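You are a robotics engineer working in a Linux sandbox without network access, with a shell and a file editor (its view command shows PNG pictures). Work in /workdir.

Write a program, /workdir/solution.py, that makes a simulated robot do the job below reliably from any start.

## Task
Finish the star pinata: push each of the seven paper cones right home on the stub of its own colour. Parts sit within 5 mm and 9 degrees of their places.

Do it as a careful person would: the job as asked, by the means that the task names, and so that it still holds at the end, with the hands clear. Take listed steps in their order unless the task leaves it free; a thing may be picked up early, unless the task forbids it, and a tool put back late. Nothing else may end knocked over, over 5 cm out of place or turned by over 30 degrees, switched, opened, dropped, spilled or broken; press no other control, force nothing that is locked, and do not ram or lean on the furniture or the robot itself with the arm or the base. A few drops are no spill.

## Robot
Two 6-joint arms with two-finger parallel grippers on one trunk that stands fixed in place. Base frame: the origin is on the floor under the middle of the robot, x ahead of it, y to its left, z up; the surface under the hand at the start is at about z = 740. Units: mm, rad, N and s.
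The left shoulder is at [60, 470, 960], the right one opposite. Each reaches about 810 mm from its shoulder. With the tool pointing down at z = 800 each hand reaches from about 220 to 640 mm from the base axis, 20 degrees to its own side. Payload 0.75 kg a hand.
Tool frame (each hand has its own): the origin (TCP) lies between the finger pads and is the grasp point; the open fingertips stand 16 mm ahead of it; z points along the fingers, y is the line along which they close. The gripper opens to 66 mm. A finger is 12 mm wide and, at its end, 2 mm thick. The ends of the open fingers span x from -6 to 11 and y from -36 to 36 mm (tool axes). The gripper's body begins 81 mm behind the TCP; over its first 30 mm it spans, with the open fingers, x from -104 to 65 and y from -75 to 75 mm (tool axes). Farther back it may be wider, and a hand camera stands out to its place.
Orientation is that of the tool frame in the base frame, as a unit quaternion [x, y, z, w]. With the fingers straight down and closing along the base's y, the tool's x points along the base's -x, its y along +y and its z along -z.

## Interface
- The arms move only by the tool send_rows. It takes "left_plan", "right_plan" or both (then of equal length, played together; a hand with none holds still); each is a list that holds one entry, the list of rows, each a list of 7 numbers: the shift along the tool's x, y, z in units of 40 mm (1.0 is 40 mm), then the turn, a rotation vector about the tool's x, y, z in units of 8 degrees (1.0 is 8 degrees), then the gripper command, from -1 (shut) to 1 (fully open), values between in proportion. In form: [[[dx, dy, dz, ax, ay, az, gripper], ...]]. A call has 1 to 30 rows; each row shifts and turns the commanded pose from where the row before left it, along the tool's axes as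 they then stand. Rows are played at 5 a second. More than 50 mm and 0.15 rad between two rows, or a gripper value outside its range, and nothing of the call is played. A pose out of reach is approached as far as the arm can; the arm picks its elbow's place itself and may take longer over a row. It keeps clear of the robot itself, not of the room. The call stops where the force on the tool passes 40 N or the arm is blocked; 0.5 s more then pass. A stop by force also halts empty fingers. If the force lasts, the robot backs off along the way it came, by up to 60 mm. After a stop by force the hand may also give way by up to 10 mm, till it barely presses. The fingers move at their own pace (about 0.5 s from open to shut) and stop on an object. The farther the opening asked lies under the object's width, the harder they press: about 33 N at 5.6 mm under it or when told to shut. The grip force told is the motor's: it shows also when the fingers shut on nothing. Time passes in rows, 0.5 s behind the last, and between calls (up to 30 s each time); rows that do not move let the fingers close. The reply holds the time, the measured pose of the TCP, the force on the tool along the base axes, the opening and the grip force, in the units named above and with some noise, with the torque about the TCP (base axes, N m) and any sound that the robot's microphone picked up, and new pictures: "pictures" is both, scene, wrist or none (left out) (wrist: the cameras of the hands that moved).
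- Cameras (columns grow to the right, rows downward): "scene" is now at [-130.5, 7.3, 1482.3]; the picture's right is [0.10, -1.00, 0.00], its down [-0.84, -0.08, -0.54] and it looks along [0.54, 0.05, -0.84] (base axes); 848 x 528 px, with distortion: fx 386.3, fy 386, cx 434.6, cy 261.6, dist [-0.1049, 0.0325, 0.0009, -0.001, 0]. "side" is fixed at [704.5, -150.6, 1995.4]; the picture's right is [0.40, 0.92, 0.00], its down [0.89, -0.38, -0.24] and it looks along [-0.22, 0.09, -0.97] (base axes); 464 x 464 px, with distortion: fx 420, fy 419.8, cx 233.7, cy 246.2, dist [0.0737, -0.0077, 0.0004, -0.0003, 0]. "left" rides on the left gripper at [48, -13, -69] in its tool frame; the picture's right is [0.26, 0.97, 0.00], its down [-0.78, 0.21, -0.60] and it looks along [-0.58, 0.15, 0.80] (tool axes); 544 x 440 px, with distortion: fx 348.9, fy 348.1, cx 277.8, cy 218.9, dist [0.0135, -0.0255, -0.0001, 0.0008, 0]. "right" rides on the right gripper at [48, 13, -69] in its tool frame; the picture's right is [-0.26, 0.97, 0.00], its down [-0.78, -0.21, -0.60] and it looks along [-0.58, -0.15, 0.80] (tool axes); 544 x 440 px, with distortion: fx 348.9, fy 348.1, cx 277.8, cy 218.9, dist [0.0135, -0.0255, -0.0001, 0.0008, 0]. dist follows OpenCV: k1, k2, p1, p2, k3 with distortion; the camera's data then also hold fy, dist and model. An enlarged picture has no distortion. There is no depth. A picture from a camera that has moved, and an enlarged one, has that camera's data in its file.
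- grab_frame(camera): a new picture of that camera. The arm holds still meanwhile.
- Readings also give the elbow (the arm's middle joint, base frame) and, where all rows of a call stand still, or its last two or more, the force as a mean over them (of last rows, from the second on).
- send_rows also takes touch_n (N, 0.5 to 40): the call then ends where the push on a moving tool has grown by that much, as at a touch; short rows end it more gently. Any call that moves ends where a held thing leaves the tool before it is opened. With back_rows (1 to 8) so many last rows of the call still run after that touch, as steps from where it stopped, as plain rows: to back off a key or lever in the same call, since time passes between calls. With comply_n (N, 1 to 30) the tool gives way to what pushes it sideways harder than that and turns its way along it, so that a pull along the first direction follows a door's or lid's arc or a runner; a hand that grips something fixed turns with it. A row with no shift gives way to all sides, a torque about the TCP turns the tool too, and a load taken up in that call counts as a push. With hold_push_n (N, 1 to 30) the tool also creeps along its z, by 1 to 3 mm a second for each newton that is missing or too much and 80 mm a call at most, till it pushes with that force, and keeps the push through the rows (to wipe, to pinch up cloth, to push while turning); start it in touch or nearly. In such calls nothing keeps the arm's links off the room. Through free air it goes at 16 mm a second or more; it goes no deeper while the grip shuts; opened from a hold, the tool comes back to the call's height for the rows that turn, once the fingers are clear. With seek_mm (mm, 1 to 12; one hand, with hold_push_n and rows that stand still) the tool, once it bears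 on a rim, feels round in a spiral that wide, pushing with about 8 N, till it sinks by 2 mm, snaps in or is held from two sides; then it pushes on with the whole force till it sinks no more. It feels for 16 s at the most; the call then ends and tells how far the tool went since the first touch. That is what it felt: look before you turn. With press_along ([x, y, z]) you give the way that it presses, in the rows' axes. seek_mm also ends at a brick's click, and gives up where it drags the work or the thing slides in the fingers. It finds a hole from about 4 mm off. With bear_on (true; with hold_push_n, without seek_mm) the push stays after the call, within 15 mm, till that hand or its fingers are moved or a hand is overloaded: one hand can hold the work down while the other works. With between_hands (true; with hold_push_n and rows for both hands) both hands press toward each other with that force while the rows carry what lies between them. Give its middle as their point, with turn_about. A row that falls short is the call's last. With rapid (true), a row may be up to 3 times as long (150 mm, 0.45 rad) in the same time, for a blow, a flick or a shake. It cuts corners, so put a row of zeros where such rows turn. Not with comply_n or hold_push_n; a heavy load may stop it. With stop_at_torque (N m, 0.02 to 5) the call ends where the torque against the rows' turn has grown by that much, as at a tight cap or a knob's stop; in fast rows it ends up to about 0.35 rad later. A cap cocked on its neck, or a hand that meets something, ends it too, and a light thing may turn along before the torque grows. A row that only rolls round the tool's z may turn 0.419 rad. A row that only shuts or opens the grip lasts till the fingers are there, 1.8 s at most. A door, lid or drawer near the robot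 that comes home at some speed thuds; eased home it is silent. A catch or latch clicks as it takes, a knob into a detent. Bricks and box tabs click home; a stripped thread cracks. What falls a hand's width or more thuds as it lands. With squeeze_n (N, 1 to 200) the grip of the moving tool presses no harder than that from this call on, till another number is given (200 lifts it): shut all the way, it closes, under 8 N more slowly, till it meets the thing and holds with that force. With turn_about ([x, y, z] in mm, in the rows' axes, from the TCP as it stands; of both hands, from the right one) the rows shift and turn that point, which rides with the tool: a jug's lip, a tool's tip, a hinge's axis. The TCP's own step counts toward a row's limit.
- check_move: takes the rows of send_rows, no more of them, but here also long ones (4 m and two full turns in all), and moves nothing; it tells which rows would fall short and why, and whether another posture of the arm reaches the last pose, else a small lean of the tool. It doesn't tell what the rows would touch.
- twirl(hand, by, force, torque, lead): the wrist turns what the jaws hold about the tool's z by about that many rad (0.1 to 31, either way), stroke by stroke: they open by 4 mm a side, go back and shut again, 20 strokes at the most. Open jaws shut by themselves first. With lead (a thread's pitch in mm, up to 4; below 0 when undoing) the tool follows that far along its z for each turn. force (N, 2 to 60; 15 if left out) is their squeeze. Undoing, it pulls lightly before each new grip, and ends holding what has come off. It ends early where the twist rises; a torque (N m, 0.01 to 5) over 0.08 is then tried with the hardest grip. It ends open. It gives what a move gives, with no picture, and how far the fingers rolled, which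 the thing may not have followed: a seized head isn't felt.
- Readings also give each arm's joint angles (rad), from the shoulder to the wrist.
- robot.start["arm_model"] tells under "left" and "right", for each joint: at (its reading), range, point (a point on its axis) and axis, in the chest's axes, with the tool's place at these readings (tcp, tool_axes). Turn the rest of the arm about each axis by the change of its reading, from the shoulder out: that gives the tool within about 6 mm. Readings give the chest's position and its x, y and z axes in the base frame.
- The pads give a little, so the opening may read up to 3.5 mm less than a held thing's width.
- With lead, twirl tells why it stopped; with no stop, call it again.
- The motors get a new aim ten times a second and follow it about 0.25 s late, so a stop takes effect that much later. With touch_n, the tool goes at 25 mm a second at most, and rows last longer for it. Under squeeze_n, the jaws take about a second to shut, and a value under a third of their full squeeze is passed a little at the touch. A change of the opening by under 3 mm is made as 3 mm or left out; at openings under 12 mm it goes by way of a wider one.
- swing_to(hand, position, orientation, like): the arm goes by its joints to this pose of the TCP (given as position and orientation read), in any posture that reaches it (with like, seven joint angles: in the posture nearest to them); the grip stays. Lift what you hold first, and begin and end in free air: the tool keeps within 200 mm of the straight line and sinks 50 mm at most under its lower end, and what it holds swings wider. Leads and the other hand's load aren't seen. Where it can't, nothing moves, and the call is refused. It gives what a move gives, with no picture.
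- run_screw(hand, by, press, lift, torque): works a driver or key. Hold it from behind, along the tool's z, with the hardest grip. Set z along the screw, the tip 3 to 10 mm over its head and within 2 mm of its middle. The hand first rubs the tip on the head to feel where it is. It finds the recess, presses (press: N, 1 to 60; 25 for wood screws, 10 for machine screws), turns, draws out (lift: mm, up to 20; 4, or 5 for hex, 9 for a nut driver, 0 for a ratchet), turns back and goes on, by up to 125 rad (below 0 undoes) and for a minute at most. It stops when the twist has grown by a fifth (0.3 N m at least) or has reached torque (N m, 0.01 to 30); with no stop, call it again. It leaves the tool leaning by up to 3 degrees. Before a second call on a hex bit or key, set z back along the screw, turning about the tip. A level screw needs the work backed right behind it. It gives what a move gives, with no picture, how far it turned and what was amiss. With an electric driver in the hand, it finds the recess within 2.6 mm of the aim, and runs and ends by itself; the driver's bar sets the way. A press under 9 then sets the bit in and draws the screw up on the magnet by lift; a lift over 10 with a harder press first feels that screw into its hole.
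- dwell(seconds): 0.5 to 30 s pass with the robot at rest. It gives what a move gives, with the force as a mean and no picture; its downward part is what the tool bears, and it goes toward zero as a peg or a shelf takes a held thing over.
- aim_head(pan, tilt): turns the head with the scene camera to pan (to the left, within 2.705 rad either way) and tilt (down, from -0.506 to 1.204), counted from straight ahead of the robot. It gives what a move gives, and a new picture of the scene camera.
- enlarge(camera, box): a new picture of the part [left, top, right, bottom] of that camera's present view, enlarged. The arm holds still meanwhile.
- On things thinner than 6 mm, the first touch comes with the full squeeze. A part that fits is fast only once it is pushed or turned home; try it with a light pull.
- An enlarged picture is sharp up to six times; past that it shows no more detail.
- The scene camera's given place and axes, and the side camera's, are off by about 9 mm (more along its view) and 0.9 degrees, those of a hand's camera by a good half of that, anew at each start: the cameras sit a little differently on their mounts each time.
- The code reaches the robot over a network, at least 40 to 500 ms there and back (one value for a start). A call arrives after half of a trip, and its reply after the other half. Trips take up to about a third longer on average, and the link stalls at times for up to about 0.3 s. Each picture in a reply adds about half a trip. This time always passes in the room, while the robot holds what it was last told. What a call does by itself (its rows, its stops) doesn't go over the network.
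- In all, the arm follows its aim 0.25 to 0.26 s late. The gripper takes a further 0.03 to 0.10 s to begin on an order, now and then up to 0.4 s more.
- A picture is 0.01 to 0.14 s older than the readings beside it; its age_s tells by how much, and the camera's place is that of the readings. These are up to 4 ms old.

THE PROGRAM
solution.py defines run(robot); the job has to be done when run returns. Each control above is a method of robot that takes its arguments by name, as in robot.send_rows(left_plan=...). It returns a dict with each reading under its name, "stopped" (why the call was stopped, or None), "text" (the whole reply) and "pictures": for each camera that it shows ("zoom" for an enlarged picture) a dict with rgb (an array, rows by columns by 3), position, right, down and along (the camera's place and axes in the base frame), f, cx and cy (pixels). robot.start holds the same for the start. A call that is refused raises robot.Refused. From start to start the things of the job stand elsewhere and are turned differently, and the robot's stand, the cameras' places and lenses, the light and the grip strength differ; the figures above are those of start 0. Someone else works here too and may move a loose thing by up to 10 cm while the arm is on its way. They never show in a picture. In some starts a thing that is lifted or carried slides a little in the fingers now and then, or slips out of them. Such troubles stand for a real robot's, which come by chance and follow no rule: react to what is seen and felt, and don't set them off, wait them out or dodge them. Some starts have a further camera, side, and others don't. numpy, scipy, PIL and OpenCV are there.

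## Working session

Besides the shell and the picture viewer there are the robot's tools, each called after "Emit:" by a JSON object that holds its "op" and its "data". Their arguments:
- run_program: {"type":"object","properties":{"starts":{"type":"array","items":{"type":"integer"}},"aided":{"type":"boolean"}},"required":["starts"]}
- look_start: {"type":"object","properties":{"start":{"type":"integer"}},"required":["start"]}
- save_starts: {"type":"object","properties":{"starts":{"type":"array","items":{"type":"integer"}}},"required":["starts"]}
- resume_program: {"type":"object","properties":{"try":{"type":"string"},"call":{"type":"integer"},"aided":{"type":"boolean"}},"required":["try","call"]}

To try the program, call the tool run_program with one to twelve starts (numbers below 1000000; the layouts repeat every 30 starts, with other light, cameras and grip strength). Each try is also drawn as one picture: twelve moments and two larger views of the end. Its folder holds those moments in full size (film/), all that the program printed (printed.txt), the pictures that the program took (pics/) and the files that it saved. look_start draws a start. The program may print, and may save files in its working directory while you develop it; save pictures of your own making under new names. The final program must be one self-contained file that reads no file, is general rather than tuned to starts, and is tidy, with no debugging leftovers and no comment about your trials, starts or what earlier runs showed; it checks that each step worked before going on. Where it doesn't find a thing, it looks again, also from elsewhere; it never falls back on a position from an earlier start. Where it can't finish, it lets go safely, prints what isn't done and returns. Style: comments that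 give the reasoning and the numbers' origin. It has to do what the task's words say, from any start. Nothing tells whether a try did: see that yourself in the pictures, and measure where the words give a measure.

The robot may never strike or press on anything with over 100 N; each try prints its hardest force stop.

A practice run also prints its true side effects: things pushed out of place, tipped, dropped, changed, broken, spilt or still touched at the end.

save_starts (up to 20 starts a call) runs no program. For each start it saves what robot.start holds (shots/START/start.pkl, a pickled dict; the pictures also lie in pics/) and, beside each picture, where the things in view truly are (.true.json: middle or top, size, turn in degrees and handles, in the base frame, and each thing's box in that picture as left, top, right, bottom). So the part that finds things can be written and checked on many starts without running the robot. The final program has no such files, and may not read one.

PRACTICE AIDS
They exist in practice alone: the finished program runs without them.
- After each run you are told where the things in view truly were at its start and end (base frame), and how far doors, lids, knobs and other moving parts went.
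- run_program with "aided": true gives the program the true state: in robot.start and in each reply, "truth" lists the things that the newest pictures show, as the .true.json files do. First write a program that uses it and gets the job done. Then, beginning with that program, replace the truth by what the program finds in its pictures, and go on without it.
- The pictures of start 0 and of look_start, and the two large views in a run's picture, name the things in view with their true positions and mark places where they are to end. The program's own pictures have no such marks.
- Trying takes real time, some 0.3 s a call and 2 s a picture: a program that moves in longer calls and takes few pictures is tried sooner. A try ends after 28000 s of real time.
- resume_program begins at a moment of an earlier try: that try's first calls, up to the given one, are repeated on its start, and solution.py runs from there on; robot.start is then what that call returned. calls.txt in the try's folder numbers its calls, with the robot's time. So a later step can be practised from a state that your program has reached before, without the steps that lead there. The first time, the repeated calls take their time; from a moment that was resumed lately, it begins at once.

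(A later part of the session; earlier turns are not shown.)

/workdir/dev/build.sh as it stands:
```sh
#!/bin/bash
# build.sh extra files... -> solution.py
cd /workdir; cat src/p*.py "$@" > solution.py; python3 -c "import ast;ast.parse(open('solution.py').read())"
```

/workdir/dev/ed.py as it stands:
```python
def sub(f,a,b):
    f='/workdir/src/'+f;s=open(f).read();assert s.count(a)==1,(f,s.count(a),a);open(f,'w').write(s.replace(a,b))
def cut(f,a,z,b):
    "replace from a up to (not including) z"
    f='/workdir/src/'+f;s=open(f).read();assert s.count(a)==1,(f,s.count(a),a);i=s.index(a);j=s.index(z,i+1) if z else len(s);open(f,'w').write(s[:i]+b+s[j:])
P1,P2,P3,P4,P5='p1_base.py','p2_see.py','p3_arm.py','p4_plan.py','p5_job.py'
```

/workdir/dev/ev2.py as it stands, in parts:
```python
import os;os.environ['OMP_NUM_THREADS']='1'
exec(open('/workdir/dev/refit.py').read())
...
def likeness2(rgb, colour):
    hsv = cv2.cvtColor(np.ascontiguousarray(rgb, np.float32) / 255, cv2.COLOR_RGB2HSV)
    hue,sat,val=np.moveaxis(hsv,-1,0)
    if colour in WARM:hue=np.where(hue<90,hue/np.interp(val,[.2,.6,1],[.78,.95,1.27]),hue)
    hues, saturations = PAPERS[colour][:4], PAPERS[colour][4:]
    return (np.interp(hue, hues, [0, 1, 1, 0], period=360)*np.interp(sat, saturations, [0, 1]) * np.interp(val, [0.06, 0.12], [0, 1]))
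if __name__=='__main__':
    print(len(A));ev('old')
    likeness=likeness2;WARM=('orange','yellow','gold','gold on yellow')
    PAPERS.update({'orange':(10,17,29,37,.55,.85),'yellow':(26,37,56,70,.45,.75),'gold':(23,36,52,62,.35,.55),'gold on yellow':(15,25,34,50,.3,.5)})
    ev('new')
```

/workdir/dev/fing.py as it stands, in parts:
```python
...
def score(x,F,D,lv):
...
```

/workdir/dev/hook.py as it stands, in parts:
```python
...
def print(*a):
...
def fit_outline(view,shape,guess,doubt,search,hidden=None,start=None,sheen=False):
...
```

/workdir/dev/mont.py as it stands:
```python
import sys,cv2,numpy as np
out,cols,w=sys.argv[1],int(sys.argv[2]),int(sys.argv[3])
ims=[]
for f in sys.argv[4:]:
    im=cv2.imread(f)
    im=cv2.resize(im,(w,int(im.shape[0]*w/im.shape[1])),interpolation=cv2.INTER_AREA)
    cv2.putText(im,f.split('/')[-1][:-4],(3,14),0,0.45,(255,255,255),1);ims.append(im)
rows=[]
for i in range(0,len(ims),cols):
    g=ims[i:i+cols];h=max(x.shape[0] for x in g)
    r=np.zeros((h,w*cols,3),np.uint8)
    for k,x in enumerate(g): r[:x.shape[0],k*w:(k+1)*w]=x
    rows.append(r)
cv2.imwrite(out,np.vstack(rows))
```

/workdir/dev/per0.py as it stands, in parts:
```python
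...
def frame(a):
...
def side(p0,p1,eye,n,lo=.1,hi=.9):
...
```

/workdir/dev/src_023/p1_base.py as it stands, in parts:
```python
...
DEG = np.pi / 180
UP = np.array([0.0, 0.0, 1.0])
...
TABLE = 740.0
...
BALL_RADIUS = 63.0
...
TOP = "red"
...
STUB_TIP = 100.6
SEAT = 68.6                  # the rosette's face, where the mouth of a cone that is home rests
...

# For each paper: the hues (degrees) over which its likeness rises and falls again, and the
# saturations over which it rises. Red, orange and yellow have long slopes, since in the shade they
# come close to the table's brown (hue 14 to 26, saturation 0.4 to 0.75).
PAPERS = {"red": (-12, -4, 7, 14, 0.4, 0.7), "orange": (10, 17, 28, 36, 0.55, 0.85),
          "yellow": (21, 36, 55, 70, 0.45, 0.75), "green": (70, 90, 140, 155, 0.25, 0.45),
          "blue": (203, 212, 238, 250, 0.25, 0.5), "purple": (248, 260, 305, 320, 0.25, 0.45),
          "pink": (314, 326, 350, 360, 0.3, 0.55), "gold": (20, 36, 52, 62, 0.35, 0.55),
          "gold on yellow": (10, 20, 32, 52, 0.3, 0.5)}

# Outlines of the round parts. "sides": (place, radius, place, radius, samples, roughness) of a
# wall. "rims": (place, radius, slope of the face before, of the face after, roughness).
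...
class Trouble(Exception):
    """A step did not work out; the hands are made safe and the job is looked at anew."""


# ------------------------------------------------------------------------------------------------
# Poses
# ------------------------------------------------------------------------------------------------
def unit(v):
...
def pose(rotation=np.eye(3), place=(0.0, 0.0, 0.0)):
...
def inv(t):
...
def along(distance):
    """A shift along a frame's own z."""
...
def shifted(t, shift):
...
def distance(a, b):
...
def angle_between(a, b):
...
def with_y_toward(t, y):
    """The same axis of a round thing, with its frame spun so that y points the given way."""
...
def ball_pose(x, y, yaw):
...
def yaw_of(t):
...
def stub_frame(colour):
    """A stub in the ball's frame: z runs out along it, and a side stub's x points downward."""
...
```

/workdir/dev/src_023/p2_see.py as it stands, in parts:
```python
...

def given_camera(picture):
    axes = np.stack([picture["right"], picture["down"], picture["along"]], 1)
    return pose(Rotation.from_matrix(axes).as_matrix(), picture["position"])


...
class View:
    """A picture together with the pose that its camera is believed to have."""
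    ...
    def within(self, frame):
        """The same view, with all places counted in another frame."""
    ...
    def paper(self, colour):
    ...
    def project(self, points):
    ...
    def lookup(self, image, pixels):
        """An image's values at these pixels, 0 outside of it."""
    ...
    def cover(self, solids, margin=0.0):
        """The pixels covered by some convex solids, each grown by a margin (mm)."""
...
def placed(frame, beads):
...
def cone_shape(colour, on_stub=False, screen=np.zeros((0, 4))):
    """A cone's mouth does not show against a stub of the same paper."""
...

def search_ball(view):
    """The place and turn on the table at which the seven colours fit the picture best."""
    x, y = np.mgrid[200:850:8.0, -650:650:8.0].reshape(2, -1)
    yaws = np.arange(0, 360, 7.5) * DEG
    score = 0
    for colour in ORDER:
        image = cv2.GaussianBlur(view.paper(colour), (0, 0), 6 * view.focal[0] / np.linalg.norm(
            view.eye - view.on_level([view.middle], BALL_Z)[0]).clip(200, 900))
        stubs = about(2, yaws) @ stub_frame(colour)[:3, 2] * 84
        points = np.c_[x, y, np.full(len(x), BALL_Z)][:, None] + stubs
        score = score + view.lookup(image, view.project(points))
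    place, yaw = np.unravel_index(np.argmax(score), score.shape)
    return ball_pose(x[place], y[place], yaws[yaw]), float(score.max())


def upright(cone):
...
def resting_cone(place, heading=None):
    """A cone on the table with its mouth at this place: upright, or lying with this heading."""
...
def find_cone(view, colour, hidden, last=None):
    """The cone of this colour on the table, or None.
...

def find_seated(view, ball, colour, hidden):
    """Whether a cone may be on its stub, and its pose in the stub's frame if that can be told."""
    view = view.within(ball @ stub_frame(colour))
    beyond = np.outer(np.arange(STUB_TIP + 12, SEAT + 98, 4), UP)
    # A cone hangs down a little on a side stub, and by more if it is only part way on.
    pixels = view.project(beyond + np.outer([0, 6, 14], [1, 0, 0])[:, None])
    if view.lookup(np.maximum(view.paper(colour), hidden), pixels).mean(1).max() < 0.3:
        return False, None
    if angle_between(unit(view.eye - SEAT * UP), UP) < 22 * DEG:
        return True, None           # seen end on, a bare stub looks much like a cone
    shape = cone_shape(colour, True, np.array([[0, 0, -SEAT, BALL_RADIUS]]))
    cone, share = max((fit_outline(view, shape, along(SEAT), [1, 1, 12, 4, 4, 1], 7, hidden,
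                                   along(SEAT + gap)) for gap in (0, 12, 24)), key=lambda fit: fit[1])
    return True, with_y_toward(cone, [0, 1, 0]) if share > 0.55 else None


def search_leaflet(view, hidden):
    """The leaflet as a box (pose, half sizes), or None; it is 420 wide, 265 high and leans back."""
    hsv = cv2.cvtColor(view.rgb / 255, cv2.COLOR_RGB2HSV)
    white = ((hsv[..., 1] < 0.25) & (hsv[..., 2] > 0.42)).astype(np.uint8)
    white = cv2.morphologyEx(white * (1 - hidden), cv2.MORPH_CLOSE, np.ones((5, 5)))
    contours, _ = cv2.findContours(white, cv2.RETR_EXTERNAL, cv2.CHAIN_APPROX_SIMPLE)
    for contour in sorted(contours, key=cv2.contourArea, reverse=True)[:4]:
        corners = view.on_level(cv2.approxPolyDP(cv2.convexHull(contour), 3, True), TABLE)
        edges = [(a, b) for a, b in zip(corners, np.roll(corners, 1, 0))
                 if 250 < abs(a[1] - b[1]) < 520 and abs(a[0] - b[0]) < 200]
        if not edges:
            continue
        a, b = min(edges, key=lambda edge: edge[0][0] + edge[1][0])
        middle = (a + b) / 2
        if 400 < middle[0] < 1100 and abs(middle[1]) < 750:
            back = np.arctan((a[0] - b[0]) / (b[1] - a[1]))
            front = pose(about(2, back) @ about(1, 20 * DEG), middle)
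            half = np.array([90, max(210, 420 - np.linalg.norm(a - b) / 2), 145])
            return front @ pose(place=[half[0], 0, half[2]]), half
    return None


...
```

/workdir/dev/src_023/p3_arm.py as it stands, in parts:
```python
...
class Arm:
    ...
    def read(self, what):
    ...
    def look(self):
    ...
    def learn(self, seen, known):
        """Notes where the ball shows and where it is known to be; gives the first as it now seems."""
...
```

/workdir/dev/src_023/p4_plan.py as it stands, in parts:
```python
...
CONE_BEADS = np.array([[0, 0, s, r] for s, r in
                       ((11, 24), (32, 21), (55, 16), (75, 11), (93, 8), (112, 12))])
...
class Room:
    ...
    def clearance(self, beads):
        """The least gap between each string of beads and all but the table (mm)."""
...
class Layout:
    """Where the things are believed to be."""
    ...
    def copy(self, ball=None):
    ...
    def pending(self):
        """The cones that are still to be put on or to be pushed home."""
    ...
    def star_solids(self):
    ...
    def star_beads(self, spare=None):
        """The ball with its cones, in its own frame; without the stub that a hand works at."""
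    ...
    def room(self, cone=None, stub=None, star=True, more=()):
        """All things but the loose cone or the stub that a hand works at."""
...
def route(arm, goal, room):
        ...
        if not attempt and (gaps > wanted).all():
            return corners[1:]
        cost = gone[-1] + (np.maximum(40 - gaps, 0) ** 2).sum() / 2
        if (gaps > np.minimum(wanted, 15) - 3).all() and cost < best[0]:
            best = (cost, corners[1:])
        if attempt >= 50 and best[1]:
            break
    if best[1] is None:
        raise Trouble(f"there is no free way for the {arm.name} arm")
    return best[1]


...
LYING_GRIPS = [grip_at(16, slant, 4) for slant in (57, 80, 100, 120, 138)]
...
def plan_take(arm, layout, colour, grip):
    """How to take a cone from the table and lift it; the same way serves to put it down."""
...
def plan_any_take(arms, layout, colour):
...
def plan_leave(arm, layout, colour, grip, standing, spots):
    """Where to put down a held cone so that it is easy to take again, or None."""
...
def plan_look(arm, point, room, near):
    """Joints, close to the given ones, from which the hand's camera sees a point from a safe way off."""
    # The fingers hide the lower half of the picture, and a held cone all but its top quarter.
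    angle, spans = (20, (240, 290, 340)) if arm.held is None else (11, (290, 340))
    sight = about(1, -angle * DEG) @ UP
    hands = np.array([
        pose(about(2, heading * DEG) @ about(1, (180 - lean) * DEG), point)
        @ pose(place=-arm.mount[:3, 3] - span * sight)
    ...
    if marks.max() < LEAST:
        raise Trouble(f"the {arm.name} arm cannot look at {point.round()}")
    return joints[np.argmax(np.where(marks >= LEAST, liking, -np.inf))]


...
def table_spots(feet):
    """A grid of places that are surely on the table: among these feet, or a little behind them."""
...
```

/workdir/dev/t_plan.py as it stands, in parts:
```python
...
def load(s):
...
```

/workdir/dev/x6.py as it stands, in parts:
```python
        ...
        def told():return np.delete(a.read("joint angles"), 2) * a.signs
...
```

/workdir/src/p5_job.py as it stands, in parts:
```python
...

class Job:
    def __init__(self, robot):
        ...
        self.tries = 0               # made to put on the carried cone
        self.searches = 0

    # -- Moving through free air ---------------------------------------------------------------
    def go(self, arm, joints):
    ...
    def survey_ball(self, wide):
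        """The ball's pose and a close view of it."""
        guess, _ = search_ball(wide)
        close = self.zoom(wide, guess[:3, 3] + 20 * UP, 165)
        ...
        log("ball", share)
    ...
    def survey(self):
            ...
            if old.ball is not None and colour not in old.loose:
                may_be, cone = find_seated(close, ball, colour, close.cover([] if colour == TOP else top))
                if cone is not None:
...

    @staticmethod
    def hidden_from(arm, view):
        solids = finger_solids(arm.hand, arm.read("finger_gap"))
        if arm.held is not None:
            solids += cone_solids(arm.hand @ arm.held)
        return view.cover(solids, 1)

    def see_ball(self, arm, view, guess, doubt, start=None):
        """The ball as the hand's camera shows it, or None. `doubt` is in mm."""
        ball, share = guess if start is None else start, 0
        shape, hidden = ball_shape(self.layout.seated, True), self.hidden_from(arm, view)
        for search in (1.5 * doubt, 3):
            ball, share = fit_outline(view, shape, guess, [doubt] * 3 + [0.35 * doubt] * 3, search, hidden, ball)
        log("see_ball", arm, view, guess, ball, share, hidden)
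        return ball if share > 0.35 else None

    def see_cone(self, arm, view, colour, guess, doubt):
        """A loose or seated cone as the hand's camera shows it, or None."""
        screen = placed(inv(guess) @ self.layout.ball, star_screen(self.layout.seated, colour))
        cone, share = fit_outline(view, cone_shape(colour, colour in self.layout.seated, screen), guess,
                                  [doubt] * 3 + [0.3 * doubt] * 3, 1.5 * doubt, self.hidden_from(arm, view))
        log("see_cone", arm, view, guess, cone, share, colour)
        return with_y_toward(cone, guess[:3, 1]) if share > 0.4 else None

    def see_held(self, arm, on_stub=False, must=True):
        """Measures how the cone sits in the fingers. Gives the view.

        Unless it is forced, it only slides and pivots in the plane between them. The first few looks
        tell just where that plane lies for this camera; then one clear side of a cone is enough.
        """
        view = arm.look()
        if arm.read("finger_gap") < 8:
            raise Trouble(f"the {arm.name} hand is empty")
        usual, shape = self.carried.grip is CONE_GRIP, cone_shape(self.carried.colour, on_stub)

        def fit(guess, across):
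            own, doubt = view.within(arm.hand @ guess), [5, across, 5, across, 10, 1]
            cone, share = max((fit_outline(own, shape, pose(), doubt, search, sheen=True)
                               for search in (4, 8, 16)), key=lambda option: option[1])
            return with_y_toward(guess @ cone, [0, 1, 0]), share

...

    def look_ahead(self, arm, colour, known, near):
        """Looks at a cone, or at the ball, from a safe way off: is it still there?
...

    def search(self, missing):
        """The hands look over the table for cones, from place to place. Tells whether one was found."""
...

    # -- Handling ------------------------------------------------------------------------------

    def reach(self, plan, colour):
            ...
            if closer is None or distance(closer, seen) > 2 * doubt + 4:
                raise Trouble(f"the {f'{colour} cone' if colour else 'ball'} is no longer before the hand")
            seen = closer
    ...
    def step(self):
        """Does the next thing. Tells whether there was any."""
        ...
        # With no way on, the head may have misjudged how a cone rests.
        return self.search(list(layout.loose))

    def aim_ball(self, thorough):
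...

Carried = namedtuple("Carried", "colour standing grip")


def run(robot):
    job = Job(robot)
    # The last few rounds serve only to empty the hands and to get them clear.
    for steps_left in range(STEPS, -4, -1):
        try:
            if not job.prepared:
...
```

```bash
cd /workdir
cat > /tmp/e.py <<'EOF'
exec(open('/workdir/dev/ed.py').read())
cut(P1,'# For each paper: the hues','# Outlines of the round parts','''# For each paper: the hues (degrees) over which its likeness rises and falls again, and the
# saturations over which it rises. Red, orange and yellow have long slopes, since in the shade they
# come close to the table's brown (hue 18 to 30, saturation 0.4 to 0.75).
PAPERS = {"red": (-12, -4, 7, 15, 0.4, 0.7), "orange": (10, 17, 29, 37, 0.55, 0.85),
          "yellow": (25, 36, 56, 70, 0.45, 0.75), "green": (70, 90, 140, 155, 0.25, 0.45),
          "blue": (203, 212, 238, 250, 0.25, 0.5), "purple": (248, 260, 305, 320, 0.25, 0.45),
          "pink": (308, 320, 350, 360, 0.3, 0.55), "gold": (23, 36, 52, 62, 0.35, 0.55),
          "gold on yellow": (10, 20, 30, 60, 0.3, 0.5)}

''')
cut(P2,'    hsv = cv2.cvtColor(np.ascontiguousarray','def given_camera','''    hsv = cv2.cvtColor(np.ascontiguousarray(rgb, np.float32) / 255, cv2.COLOR_RGB2HSV)
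    hue, saturation, value = np.moveaxis(hsv, -1, 0)
    # The cameras flatten bright tones, red first. So a lit orange has the hue of a shaded yellow.
    hue = np.where(hue < 70, hue / np.interp(value, [0.2, 0.6, 1], [0.78, 0.95, 1.27]), hue)
    return (np.interp(hue, PAPERS[colour][:4], [0, 1, 1, 0], period=360)
            * np.interp(saturation, PAPERS[colour][4:], [0, 1])
            * np.interp(value, [0.06, 0.12], [0, 1]))


''')
cut(P2,'def find_seated','def search_leaflet','''def find_seated(view, ball, colour, hidden, expected):
    """Whether a cone may be on its stub, and its pose in the stub's frame if that can be told."""
    view = view.within(ball @ stub_frame(colour))
    beyond = np.outer(np.arange(STUB_TIP + 12, SEAT + 98, 4), UP)
    # A cone hangs down a little on a side stub, and by more if it is only part way on.
    pixels = view.project(beyond + np.outer([0, 6, 14], [1, 0, 0])[:, None])
    may_be = view.lookup(np.maximum(view.paper(colour), hidden), pixels).mean(1).max() > 0.3
    # Seen end on, a bare stub looks much like a cone.
    if not (may_be or expected) or angle_between(unit(view.eye - SEAT * UP), UP) < 22 * DEG:
        return may_be, None
    shape = cone_shape(colour, True, np.array([[0, 0, -SEAT, BALL_RADIUS]]))
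    cone, share = best_fit(fit_outline(view, shape, along(SEAT), [1, 1, 12, 4, 4, 1], 7, hidden,
                                       along(SEAT + gap)) for gap in (0, 12, 24))
    return may_be, with_y_toward(cone, [0, 1, 0]) if share > (0.55 if may_be else 0.7) else None


''')
sub(P2,'def search_ball(view):','''def best_fit(fits):
    return max(fits, key=lambda fit: fit[1])


def search_ball(view):''')
sub(P5,"find_seated(close, ball, colour, close.cover([] if colour == TOP else top))","find_seated(close, ball, colour, close.cover([] if colour == TOP else top), colour in old.seated)")
sub(P5,"        self.searches = 0\n","        self.in_vain = []            # cones that a hand has looked for, once for each miss\n")
cut(P5,"    def search(self, missing):","    # -- Handling",'''    def search(self, colours):
        """The hands look over the table for cones, from place to place. Tells whether one was found."""
        colours = [colour for colour in colours if self.in_vain.count(colour) < 3]
        if not colours:
            return False
        # First where the ball hides the table from the head; each round from another side.
        ball, roll = self.layout.ball[:2, 3], (0, 0.9, -0.9)[self.in_vain.count(colours[0])]
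        behind = ball + unit(ball - [-120, 0]) * [[200], [100]]
        places = [behind[0], behind[1] + [0, 80], behind[1] - [0, 80]]
        for place in places + [(x, y) for y in (200, 450, -450, -200) for x in (300, 550)]:
            arm, other = self.arms[::1 if place[1] > 0 else -1]
            self.go(other, other.rest)
            try:
                view = self.look_at(arm, np.r_[place, TABLE], self.facing(arm, place, roll, 1.1))
            except Unplannable:
                continue
            hidden = self.hidden_from(arm, view) | view.cover(self.layout.star_solids(), 4)
            for colour in colours:
                cone = find_cone(view, colour, hidden)
                if cone is not None:
                    self.layout.loose[colour] = cone
                    return True
        self.in_vain += colours
        return False

''')
cut(P5,"    def look_ahead(self","    def search(self",'''    @staticmethod
    def facing(arm, place, roll, pitch):
        """Joints with the arm turned toward a place."""
        waist = np.arctan2(*(place - arm.shoulder[:2, 3])[::-1])
        return np.array([waist, 0, 1.5, roll, pitch, -roll / 2])

    def look_at(self, arm, point, near):
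        self.go(arm, plan_look(arm, point, self.layout.room(), near))
        return arm.look() if arm.held is None else self.see_held(arm)

    def look_ahead(self, arm, colour, known, near):
        """Looks at a cone, or at the ball, from a safe way off: is it still there?

        Gives the thing's pose as the arm sees it.
        """
        view = self.look_at(arm, (known @ along(30))[:3, 3], near)
        if colour:
            seen = self.see_cone(arm, view, colour, known, 9)
        else:
            seen = self.see_ball(arm, view, known, 9)
            seen = None if seen is None else arm.learn(seen, known)
        if seen is None or distance(seen, known) > 25:
            if colour:
                del self.layout.loose[colour]
                self.in_vain.append(colour)
            raise Trouble(f"the {name_of(colour)} is not where it was")
        return seen

    def calibrate(self, arm):
        """Three views of the ball, with the wrist turned differently, tell an arm's errors."""
        ball = self.layout.ball
        for roll, pitch in ((0, 1.0), (0.9, 0.7), (-0.9, 0.7)):
            view = self.look_at(arm, ball[:3, 3], self.facing(arm, ball[:2, 3], roll, pitch))
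            start = None if arm.sightings else search_ball(view)
            seen = self.see_ball(arm, view, ball, 20, start)
            if seen is not None:
                arm.learn(seen, ball)
        if len(arm.sightings) < 2:
            raise Trouble(f"the {arm.name} hand does not find the ball")

''')
sub(P2,"return ball_pose(x[place], y[place], yaws[yaw]), float(score.max())","return ball_pose(x[place], y[place], yaws[yaw])")
sub(P5,"guess, _ = search_ball(wide)","guess = search_ball(wide)")
sub(P5,"""raise Trouble(f"the {f'{colour} cone' if colour else 'ball'} is no longer before the hand")""","""raise Trouble(f"the {name_of(colour)} is no longer before the hand")""")
sub(P5,'''Carried = namedtuple("Carried", "colour standing grip")


''','')
sub(P5,'''class Job:''','''Carried = namedtuple("Carried", "colour standing grip")


def name_of(colour):
    return f"{colour} cone" if colour else "ball"


class Job:''')
sub(P5,"mishaps\n\n\nCarried","mishaps\n\nCarried")
sub(P5,'''        return self.search(list(layout.loose))
''','''        found = self.search(list(layout.loose))
        self.in_vain += layout.loose
        return found
''')
sub(P1,'''looked at anew."""
''','''looked at anew."""


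class Unplannable(Trouble):
    """No move was found for a step, so none was begun."""
''')
sub(P4,'raise Trouble(f"there is no free way','raise Unplannable(f"there is no free way')
sub(P4,'raise Trouble(f"the {arm.name} arm cannot look','raise Unplannable(f"the {arm.name} arm cannot look')
EOF
python3 /tmp/e.py && dev/build.sh dev/hook.py && cat dev/t_plan3.py; grep "SURVEY\|Trouble\|plan \|dropped\|stroke\|errors" runs/024_start34/log.txt | cut -c1-250 | tail -16
```

```text
# ball moved by the other person
import sys
sys.argv,args=sys.argv[:1],sys.argv[1:]
__name__='x'
exec(open('/workdir/dev/t_plan.py').read())
for a in args:
    s,dx,dy,when=map(int,a.split(','));arms,lay=load(s);t0=time.time()
    feet=[c[:2,3] for c in lay.loose.values()]+[lay.ball[:2,3]+d+[-40,y] for y in (-40,40) for d in ([0,0],[dx,dy])]
    spots=table_spots(np.array(feet))
    def event(it,lay):
        if it!=when:return ''
        lay.ball=shifted(lay.ball,[dx,dy,0]);return f' [ball {lay.ball[:2,3]}]'
    print(s,simulate(arms,lay,spots,event),f'{time.time()-t0:.0f}s',flush=True)
c392 t688 SURVEY ball [ 433.8 -145.8] -62.2 loose or(659,-351) pu(587,192) bl(456,125) re(593,103) seated gr[-0.1  0.5  2.1][ 2.9 -0.1] pi[ 0.9 -0.3  2.3][-1.2  1.8] missing ['yellow'] leaf [ 868. -323.]
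c426 t757 plan orange right 24 [  -0.4   42.8   92.8   77.1   31.5 -108.5]
c482 t860 SURVEY ball [ 433.6 -146.1] -62.4 loose pu(587,192) bl(456,125) re(593,103) seated gr[-0.1  0.6  2.4][4.1 0.3] or[ 0.2 -0.   0.6][0.8 0.1] pi[ 0.5 -0.5  2.8][0.7 1.9] missing ['yellow'] leaf [ 868. -323.]
c483 t860 plan purple left 22 [-17.1  37.7 104.1  81.4 -25.7 -55. ]
c546 t992 SURVEY ball [ 434.3 -146. ] -62.8 loose bl(456,125) re(592,103) seated gr[-0.2  0.6  2.3][ 3.7 -0.2] or[ 0.3 -0.1  1. ][1.8 0.2] pi[ 0.5 -0.8  2.9][1.1 2.1] pu[ 0.1 -0.1  1. ][ 1.7 -0.3] missing ['yellow'] leaf [ 868. -323.]
c547 t992 stroke right to [430. -80.] -15 25 [ 48.2  19.   80.3 -10.5  77.   52.5]
c570 t1032 SURVEY ball [432.7 -84. ] -14.7 loose bl(456,125) re(592,103) seated gr[-0.2  0.5  2. ][5.  0.9] or[ 0.1 -0.1  1. ][ 1.9 -0. ] pi[-0.1  0.   3.1][2.4 0.5] pu[ 0.4 -0.5  1.3][ 2.  -0.3] missing ['yellow'] leaf [ 868. -323.]
c571 t1032 plan blue left 18 [-25.3  31.7 117.5  79.4 -33.7 -41.9]
      errors left 6 [-0.   0.1 -0.3 -0.   2.4 -1.6] [-1.  -0.4  2.5] [-0.1  0.2 -0. ]
The cone is dropped at [ 420.   43. 1055.]
Trouble: dropped.
c597 t1087 SURVEY ball [432.7 -84. ] -14.7 loose blL2(429,116) re(592,103) seated gr[-0.2  0.5  2. ][5.  0.9] or[ 0.1 -0.1  1. ][ 1.9 -0.1] pi[-0.2  0.   3.2][2.4 0.5] pu[-0.  -0.8  2. ][3.5 0.7] missing ['yellow'] leaf [ 868. -323.]
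c598 t1087 plan shift red left 16 [-15.5  51.6  75.6 -79.7  51.6 119. ]
c627 t1143 SURVEY ball [432.7 -84. ] -14.7 loose blL2(429,116) re(510,242) seated gr[-0.2  0.5  2. ][5.  0.9] or[ 0.1 -0.1  1. ][ 1.9 -0. ] pi[-0.1  0.   3.2][2.4 0.5] pu[-0.  -0.9  2. ][3.6 0.7] missing ['yellow'] leaf [ 868. -323.]
c628 t1143 stroke left to [432.7 -84. ] 0 25 [-52.8  28.6  73.5 -11.7  36.9  19.9]
c649 t1192 SURVEY ball [433.  -81.3] 0.4 loose blL2(429,116) re(510,242) seated gr[0.1 0.2 1.4][3.2 0.5] or[ 0.  -0.2  1.3][ 1.2 -0.3] pi[0.  0.4 3.2][ 2.2 -0.8] pu[ 0.3 -0.7  2.6][2.5 1.2] missing ['yellow'] leaf [ 868. -323.]
```

```bash
cd /workdir && cat dev/t_plan.py; cat dev/t_plan2.py
```

```text
import sys,pickle,json,time,glob
exec(''.join(open(f).read() for f in sorted(glob.glob('/workdir/src/p[1-4]*.py'))))
np.set_printoptions(precision=0,suppress=True,linewidth=200)
names='pink yellow green orange blue purple red'.split()
class R: pass
def load(s):
    r=R();r.start=pickle.load(open(f'/workdir/shots/{s}/start.pkl','rb'));link=Link(r);arms=[Arm(link,'left'),Arm(link,'right')]
    T=json.load(open(f'/workdir/shots/{s}/pics/000_side.true.json'))['things']
    C=[t for t in T if t['name']=='paper cone'];tb=T[0]
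    p=r.start['pictures']['scene']
    return arms,Layout(ball_pose(*tb['centre'][:2],(tb['yaw']+180)*DEG),{n:pose(place=t['centre'][:2]+[TABLE]) for n,t in zip(names,C)},leaflet=search_leaflet(View(p,given_camera(p)),0))
spots_of=lambda lay:table_spots(np.array([c[:2,3] for c in lay.loose.values()]+[lay.ball[:2,3]+[-40,y] for y in (-40,40)]))
def simulate(arms,lay,spots,event=None):
    o=f'ball {lay.ball[:2,3]}';fresh=True
    for it in range(25):
        if event:o+=event(it,lay)
        if not lay.pending():break
        c,p=next_cone(arms,lay);tg=None
        if p is None or (fresh and (p.mark<GOOD or not lay.seated)):
            tg=plan_ball(arms,lay,spots,False)
            if tg is None and p is None:
                c,take=plan_shift(arms,lay,spots)
                if take:
                    lv=plan_leave(take.arm,lay,c,take.grip,upright(lay.loose[c]),spots);lay.loose[c]=lv.frame;o+=f' <{c} {take.mark:.0f} {lv.mark:.0f} {lv.frame[:2,3]}>';continue
                tg=plan_ball(arms,lay,spots,True);o+='*'
            if tg is not None:
                o+=f' | {tg[:2,3]} {yaw_of(tg)/DEG:.0f} (';fresh=False
                for k in range(5):
                    st=plan_stroke(arms,lay,spots,tg)
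                    if st is None:o+='X';break
                    o+=st[0].arm.name[0];lay.ball=st[1][-1]
                    if ball_there(lay.ball,tg):break
                o+=')';continue
        if p is None:
            o+=' STUCK '+str({c:round(plan_any_take(arms,lay,c).mark) for c in lay.pending()});break
        o+=f" {c[:2]}{p.arm.name[0].upper()}{p.mark:.0f}";del lay.loose[c];lay.seated[c]=along(SEAT);fresh=True
    else:o+=' LOOP'
    return o
if __name__=='__main__':
  for s in map(int,sys.argv[1:]):
    arms,lay=load(s);t0=time.time()
    print(s,simulate(arms,lay,spots_of(lay)),f'{time.time()-t0:.0f}s',flush=True)
import sys
sys.argv,args=sys.argv[:1],sys.argv[1:]
__name__='x'
exec(open('/workdir/dev/t_plan.py').read())
if args[0]=='grips':
    arms,lay=load(0);a=arms[0]
    for g in BALL_GRIPS:
        lay=Layout(ball_pose(400,0,0),{}, {c:along(SEAT) for c in RING});room=lay.room(stub=TOP)
        fr=spun(lay.ball,np.arange(0,60,5));finger=FINGER_BEADS+[0,33,0,0];B=np.vstack([finger,finger*[1,-1,1,1],GRIPPER_BEADS])
        print([room.clearance(placed(drawn_back(fr,s)@g,B)).min().round() for s in(0,.5,1)])
    sys.exit()
for s in map(int,args[1:]):
    arms,lay=load(s%30);spots=spots_of(lay);rng=np.random.default_rng(s);when=rng.integers(0,8);t0=time.time()
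    def event(it,lay):
        if it!=when or not lay.loose:return ''
        c=rng.choice(list(lay.loose));others=lay.room(cone=c)
        for _ in range(100):
            if args[0]=='move':
                a=rng.uniform(0,6.3);new=shifted(lay.loose[c],rng.uniform(40,100)*np.array([np.cos(a),np.sin(a),0]))
            else:
                k=rng.uniform();new=resting_cone(lay.loose[c][:2,3]*k+lay.ball[:2,3]*(1-k)+rng.normal(size=2)*50,rng.uniform(0,6.3))
            if others.clearance(placed(new,CONE_BEADS))>(15 if args[0]=='move' else 0) and new[0,3]>270:lay.loose[c]=new;break
        return f' [{c} {new[:2,3]} {np.arctan2(new[1,2],new[0,2])/DEG:.0f}]'
    print(s,simulate(arms,lay,spots,event),f'{time.time()-t0:.0f}s',flush=True)
```

```bash
cd /workdir && cat > dev/t_job.py <<'EOF'
# the real Job.step with the moves stubbed out
import os;os.environ['OMP_NUM_THREADS']='1'
import sys,pickle,json,time,glob
exec(''.join(open(f).read() for f in sorted(glob.glob('/workdir/src/p[1-5]*.py'))))
np.set_printoptions(precision=0,suppress=True,linewidth=200)
names='pink yellow green orange blue purple red'.split()
def log(*a):pass
class R: pass
class Sim(Job):
    def __init__(self,s):
        r=R();r.start=pickle.load(open(f'/workdir/shots/{s}/start.pkl','rb'));Job.__init__(self,r)
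        T=json.load(open(f'/workdir/shots/{s}/pics/000_side.true.json'))['things']
        C=[t for t in T if t['name']=='paper cone'];tb=T[0];p=r.start['pictures']['scene']
        self.layout=Layout(ball_pose(*tb['centre'][:2],(tb['yaw']+180)*DEG),{n:pose(place=t['centre'][:2]+[TABLE]) for n,t in zip(names,C)},leaflet=search_leaflet(View(p,given_camera(p)),0))
        for a in self.arms:a.sightings=[0,0]
        self.o='';self.takes=0;self.event=None
    def survey(self):
        L=self.layout;self.feet+=[c[:2,3] for c in L.loose.values()]+[L.ball[:2,3]+[-40,y] for y in (-40,40)];self.spots=table_spots(np.array(self.feet))
    def search(self,c):return False
    def take(self,plan,colour):
        self.o+=f" {colour[:2]}{plan.arm.name[0].upper()}{plan.mark:.0f}";self.takes+=1
        cone=self.layout.loose.pop(colour)
        if self.event:self.event(self,colour,cone)
        plan.arm.held=inv(plan.grip);self.carried=Carried(colour,upright(cone),plan.grip);self.tries=0
    def put_on(self,plan):
        self.layout.seated[self.carried.colour]=along(SEAT);plan.arm.held=self.carried=None
    def put_down(self,arm,spots):
        c,st,g=self.carried;p=plan_leave(arm,self.layout,c,g,st,spots)
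        if p is None:raise Trouble('no room')
        self.layout.loose[c]=p.frame;arm.held=self.carried=None;self.o+=f'>{p.frame[:2,3]}'
    def move_ball(self,plan,path):
        self.layout.ball=path[-1];self.o+=f' |{plan.arm.name[0]}{path[-1][:2,3]}{yaw_of(path[-1])/DEG:.0f}'
    def all(self):
        for k in range(40):
            try:
                self.survey()
                if not self.step():break
            except Trouble as t:self.o+=f' !{t}'
        else:self.o+=' LOOP'
        if self.layout.pending():self.o+=' STUCK '+str({c:round(plan_any_take(self.arms,self.layout,c).mark) for c in self.layout.pending()})
        return self.o
def case(a):
    kind,s=a;J=Sim(s%30);rng=np.random.default_rng(s);when=rng.integers(1,8);t0=time.time()
    def event(J,c,cone):
        if J.takes!=when:return
        lay=J.layout;others=lay.room()
        if kind=='ball':
            lay.loose[c]=cone
            for _ in range(100):
                a=rng.uniform(0,6.3);new=shifted(lay.ball,rng.uniform(40,100)*np.array([np.cos(a),np.sin(a),0]))
                if lay.room(star=False).clearance(placed(new,lay.star_beads()))>10 and new[0,3]>310:lay.ball=new;break
            raise Trouble(f'[ball {new[:2,3]}]')
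        for _ in range(100):
            if kind=='move':
                a=rng.uniform(0,6.3);new=shifted(cone,rng.uniform(40,100)*np.array([np.cos(a),np.sin(a),0]))
            else:
                k=rng.uniform();new=resting_cone(cone[:2,3]*k+lay.ball[:2,3]*(1-k)+rng.normal(size=2)*50,rng.uniform(0,6.3))
            if others.clearance(placed(new,CONE_BEADS))>(15 if kind=='move' else 0) and new[0,3]>280:break
        lay.loose[c]=new;raise Trouble(f'[{new[:2,3]} {np.arctan2(new[1,2],new[0,2])/DEG:.0f}]')
    if kind!='plain':J.event=event
    return f'{s} {J.all()} {time.time()-t0:.0f}s'
if __name__=='__main__':
    from multiprocessing import Pool
    with Pool(2) as p:
        for o in p.imap(case,[(sys.argv[1],int(s)) for s in sys.argv[2:]]):print(o,flush=True)
EOF
cat > /tmp/t.py <<'EOF'
__name__='x'
exec(open('/workdir/dev/t_job.py').read())
J=Sim(4);J.survey();L=J.layout
L.ball=ball_pose(433,-81,0);L.loose={'blue':resting_cone([429,116],2*DEG),'red':resting_cone([510,242])};L.seated={c:along(SEAT) for c in('green','orange','pink','purple')}
for lay in (L,Layout(loose={'blue':L.loose['blue']})):
  for a in J.arms:print(a.name,[round(plan_take(a,lay,'blue',g).mark) for g in LYING_GRIPS])
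J.survey();t=time.time();print(J.all(),time.time()-t)
EOF
python3 /tmp/t.py
```

```text
left [-37, -2, 26, 9, -6]
right [-34, -26, -24, -27, -35]
left [-37, -2, 37, 57, 52]
right [-34, -26, -24, -27, -35]
 STUCK {'blue': 26, 'red': 30} 11.651516675949097
```

```bash
cd /workdir && cat >> /tmp/t.py <<'EOF'
a=J.arms[0];print(len(J.spots),J.spots.min(0),J.spots.max(0),L.leaflet[0][:3,3])
lay=L.copy();sh=a.shoulder[:2,3]
for spot in ([400,350],[500,400],[450,300],[550,150],[600,300]):
    toward=np.arctan2(*(sh-spot)[::-1]);o=[]
    for h in (0,-35,35,-70,70,-100,100):
        lay.loose['blue']=resting_cone(spot,toward+h*DEG);o.append([round(plan_take(a,lay,'blue',g).mark) for g in LYING_GRIPS[:4:2]])
    print(spot,o)
for y in range(400,-100,-40):print(str(y).rjust(4),''.join('#' if (np.abs(J.spots-[x,y]).sum(1)<1).any() else '.' for x in range(290,800,20)))
EOF
sed -i 's/^J.survey();t=time.*//' /tmp/t.py; python3 /tmp/t.py; grep -m1 SURVEY runs/024_start34/log.txt
```

```text
left [-37, -2, 26, 9, -6]
right [-34, -26, -24, -27, -35]
left [-37, -2, 37, 57, 52]
right [-34, -26, -24, -27, -35]
c16 t12 SURVEY ball [441.5 -99.4] 158.0 loose ye(476,252) gr(352,-359) or(659,-351) pi(543,-393) pu(587,192) bl(456,125) re(593,103) seated  missing [] leaf [ 868. -323.]Traceback (most recent call last):
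  File "/tmp/t.py", line 8, in <module>
    a=J.arms[0];print(len(J.spots),J.spots.min(0),J.spots.max(0),L.leaflet[0][:3,3])
                                                                 ~~~~~~~~~^^^
TypeError: 'NoneType' object is not subscriptable
```

```bash
cd /workdir && sed -i 's/,L.leaflet\[0\]\[:3,3\])/)/' /tmp/t.py; python3 /tmp/t.py
```

```text
left [-37, -2, 26, 9, -6]
right [-34, -26, -24, -27, -35]
left [-37, -2, 37, 57, 52]
right [-34, -26, -24, -27, -35]
517 [ 410. -380.] [790. 240.]
[400, 350] [[-99, -14], [47, 47], [13, 47], [75, 54], [70, 54], [59, 53], [31, 53]]
[500, 400] [[-99, -14], [43, 47], [43, 47], [79, 68], [0, 52], [48, 66], [-33, -10]]
[450, 300] [[-99, -14], [44, 18], [38, 23], [42, 29], [20, -8], [24, 1], [1, -9]]
[550, 150] [[-99, -14], [-27, -12], [21, 3], [-30, 0], [-4, 0], [-37, -15], [-37, -15]]
[600, 300] [[-99, -14], [38, 12], [-29, -7], [38, 18], [-22, 2], [-37, 14], [-37, 14]]
 400 ..........................
 360 ..........................
 320 ..........................
 280 ..........................
 240 ...........########.......
 200 ...........############...
 160 ...........############...
 120 ..........##############..
  80 ..........##############..
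  40 .........###############..
   0 .........###############..
 -40 ........#################.
 -80 ........#################.
```

```bash
cd /workdir && python3 dev/mont.py /tmp/m.jpg 4 400 $(for s in 11 12 13 15 16 18 19 20 22 23 24 25; do ls runs/023_start$s/pics/*_scene.png | sed -n 3p; done) && echo ok
```

```text
ok
```

View /tmp/m.jpg

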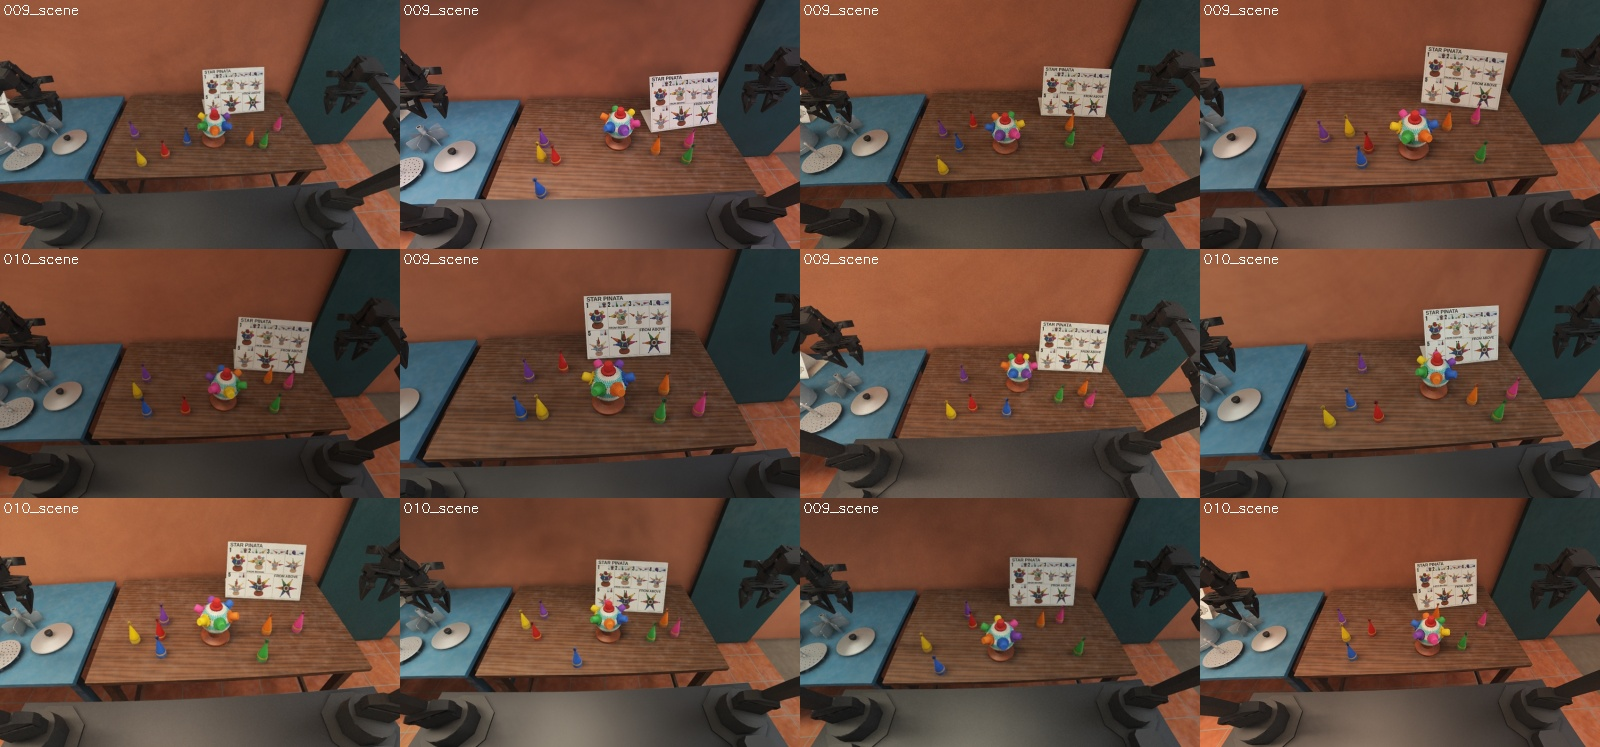

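```bash
cd /workdir && cat > /tmp/t2.py <<'EOF'
__name__='x'
exec(open('/workdir/dev/t_job.py').read())
ims=[]
def spots2(feet):
    sides=[np.c_[feet[:,0]+0.15*np.abs(y-feet[:,1]),np.full(len(feet),y)] for y in (-440,440)]
    return table_spots(np.vstack([feet,*sides]))
for s in range(30):
    J=Sim(s);J.survey();p=J.link.robot.start['pictures']['scene'];v=View(p,given_camera(p))
    x,y=np.mgrid[900:150:-3.0,800:-800:-3.0];px=v.project(np.stack([x,y,x*0+TABLE],-1)).astype(np.float32)
    im=cv2.remap(p['rgb'][:,:,::-1].copy(),px,None,cv2.INTER_LINEAR);im=np.clip(im*1.5,0,255).astype(np.uint8)
    sp=spots2(np.array(J.feet));h=cv2.convexHull(np.c_[(800-sp[:,1])/3,(900-sp[:,0])/3].astype(np.int32));cv2.polylines(im,[h],True,(0,255,0),1)
    cv2.putText(im,str(s),(3,15),0,.5,(255,255,255));ims.append(cv2.resize(im,(320,150),interpolation=cv2.INTER_AREA))
cv2.imwrite('/tmp/m.jpg',np.vstack([np.hstack(ims[i:i+5]) for i in range(0,30,5)]))
EOF
python3 /tmp/t2.py
```

```text
(no output)
```

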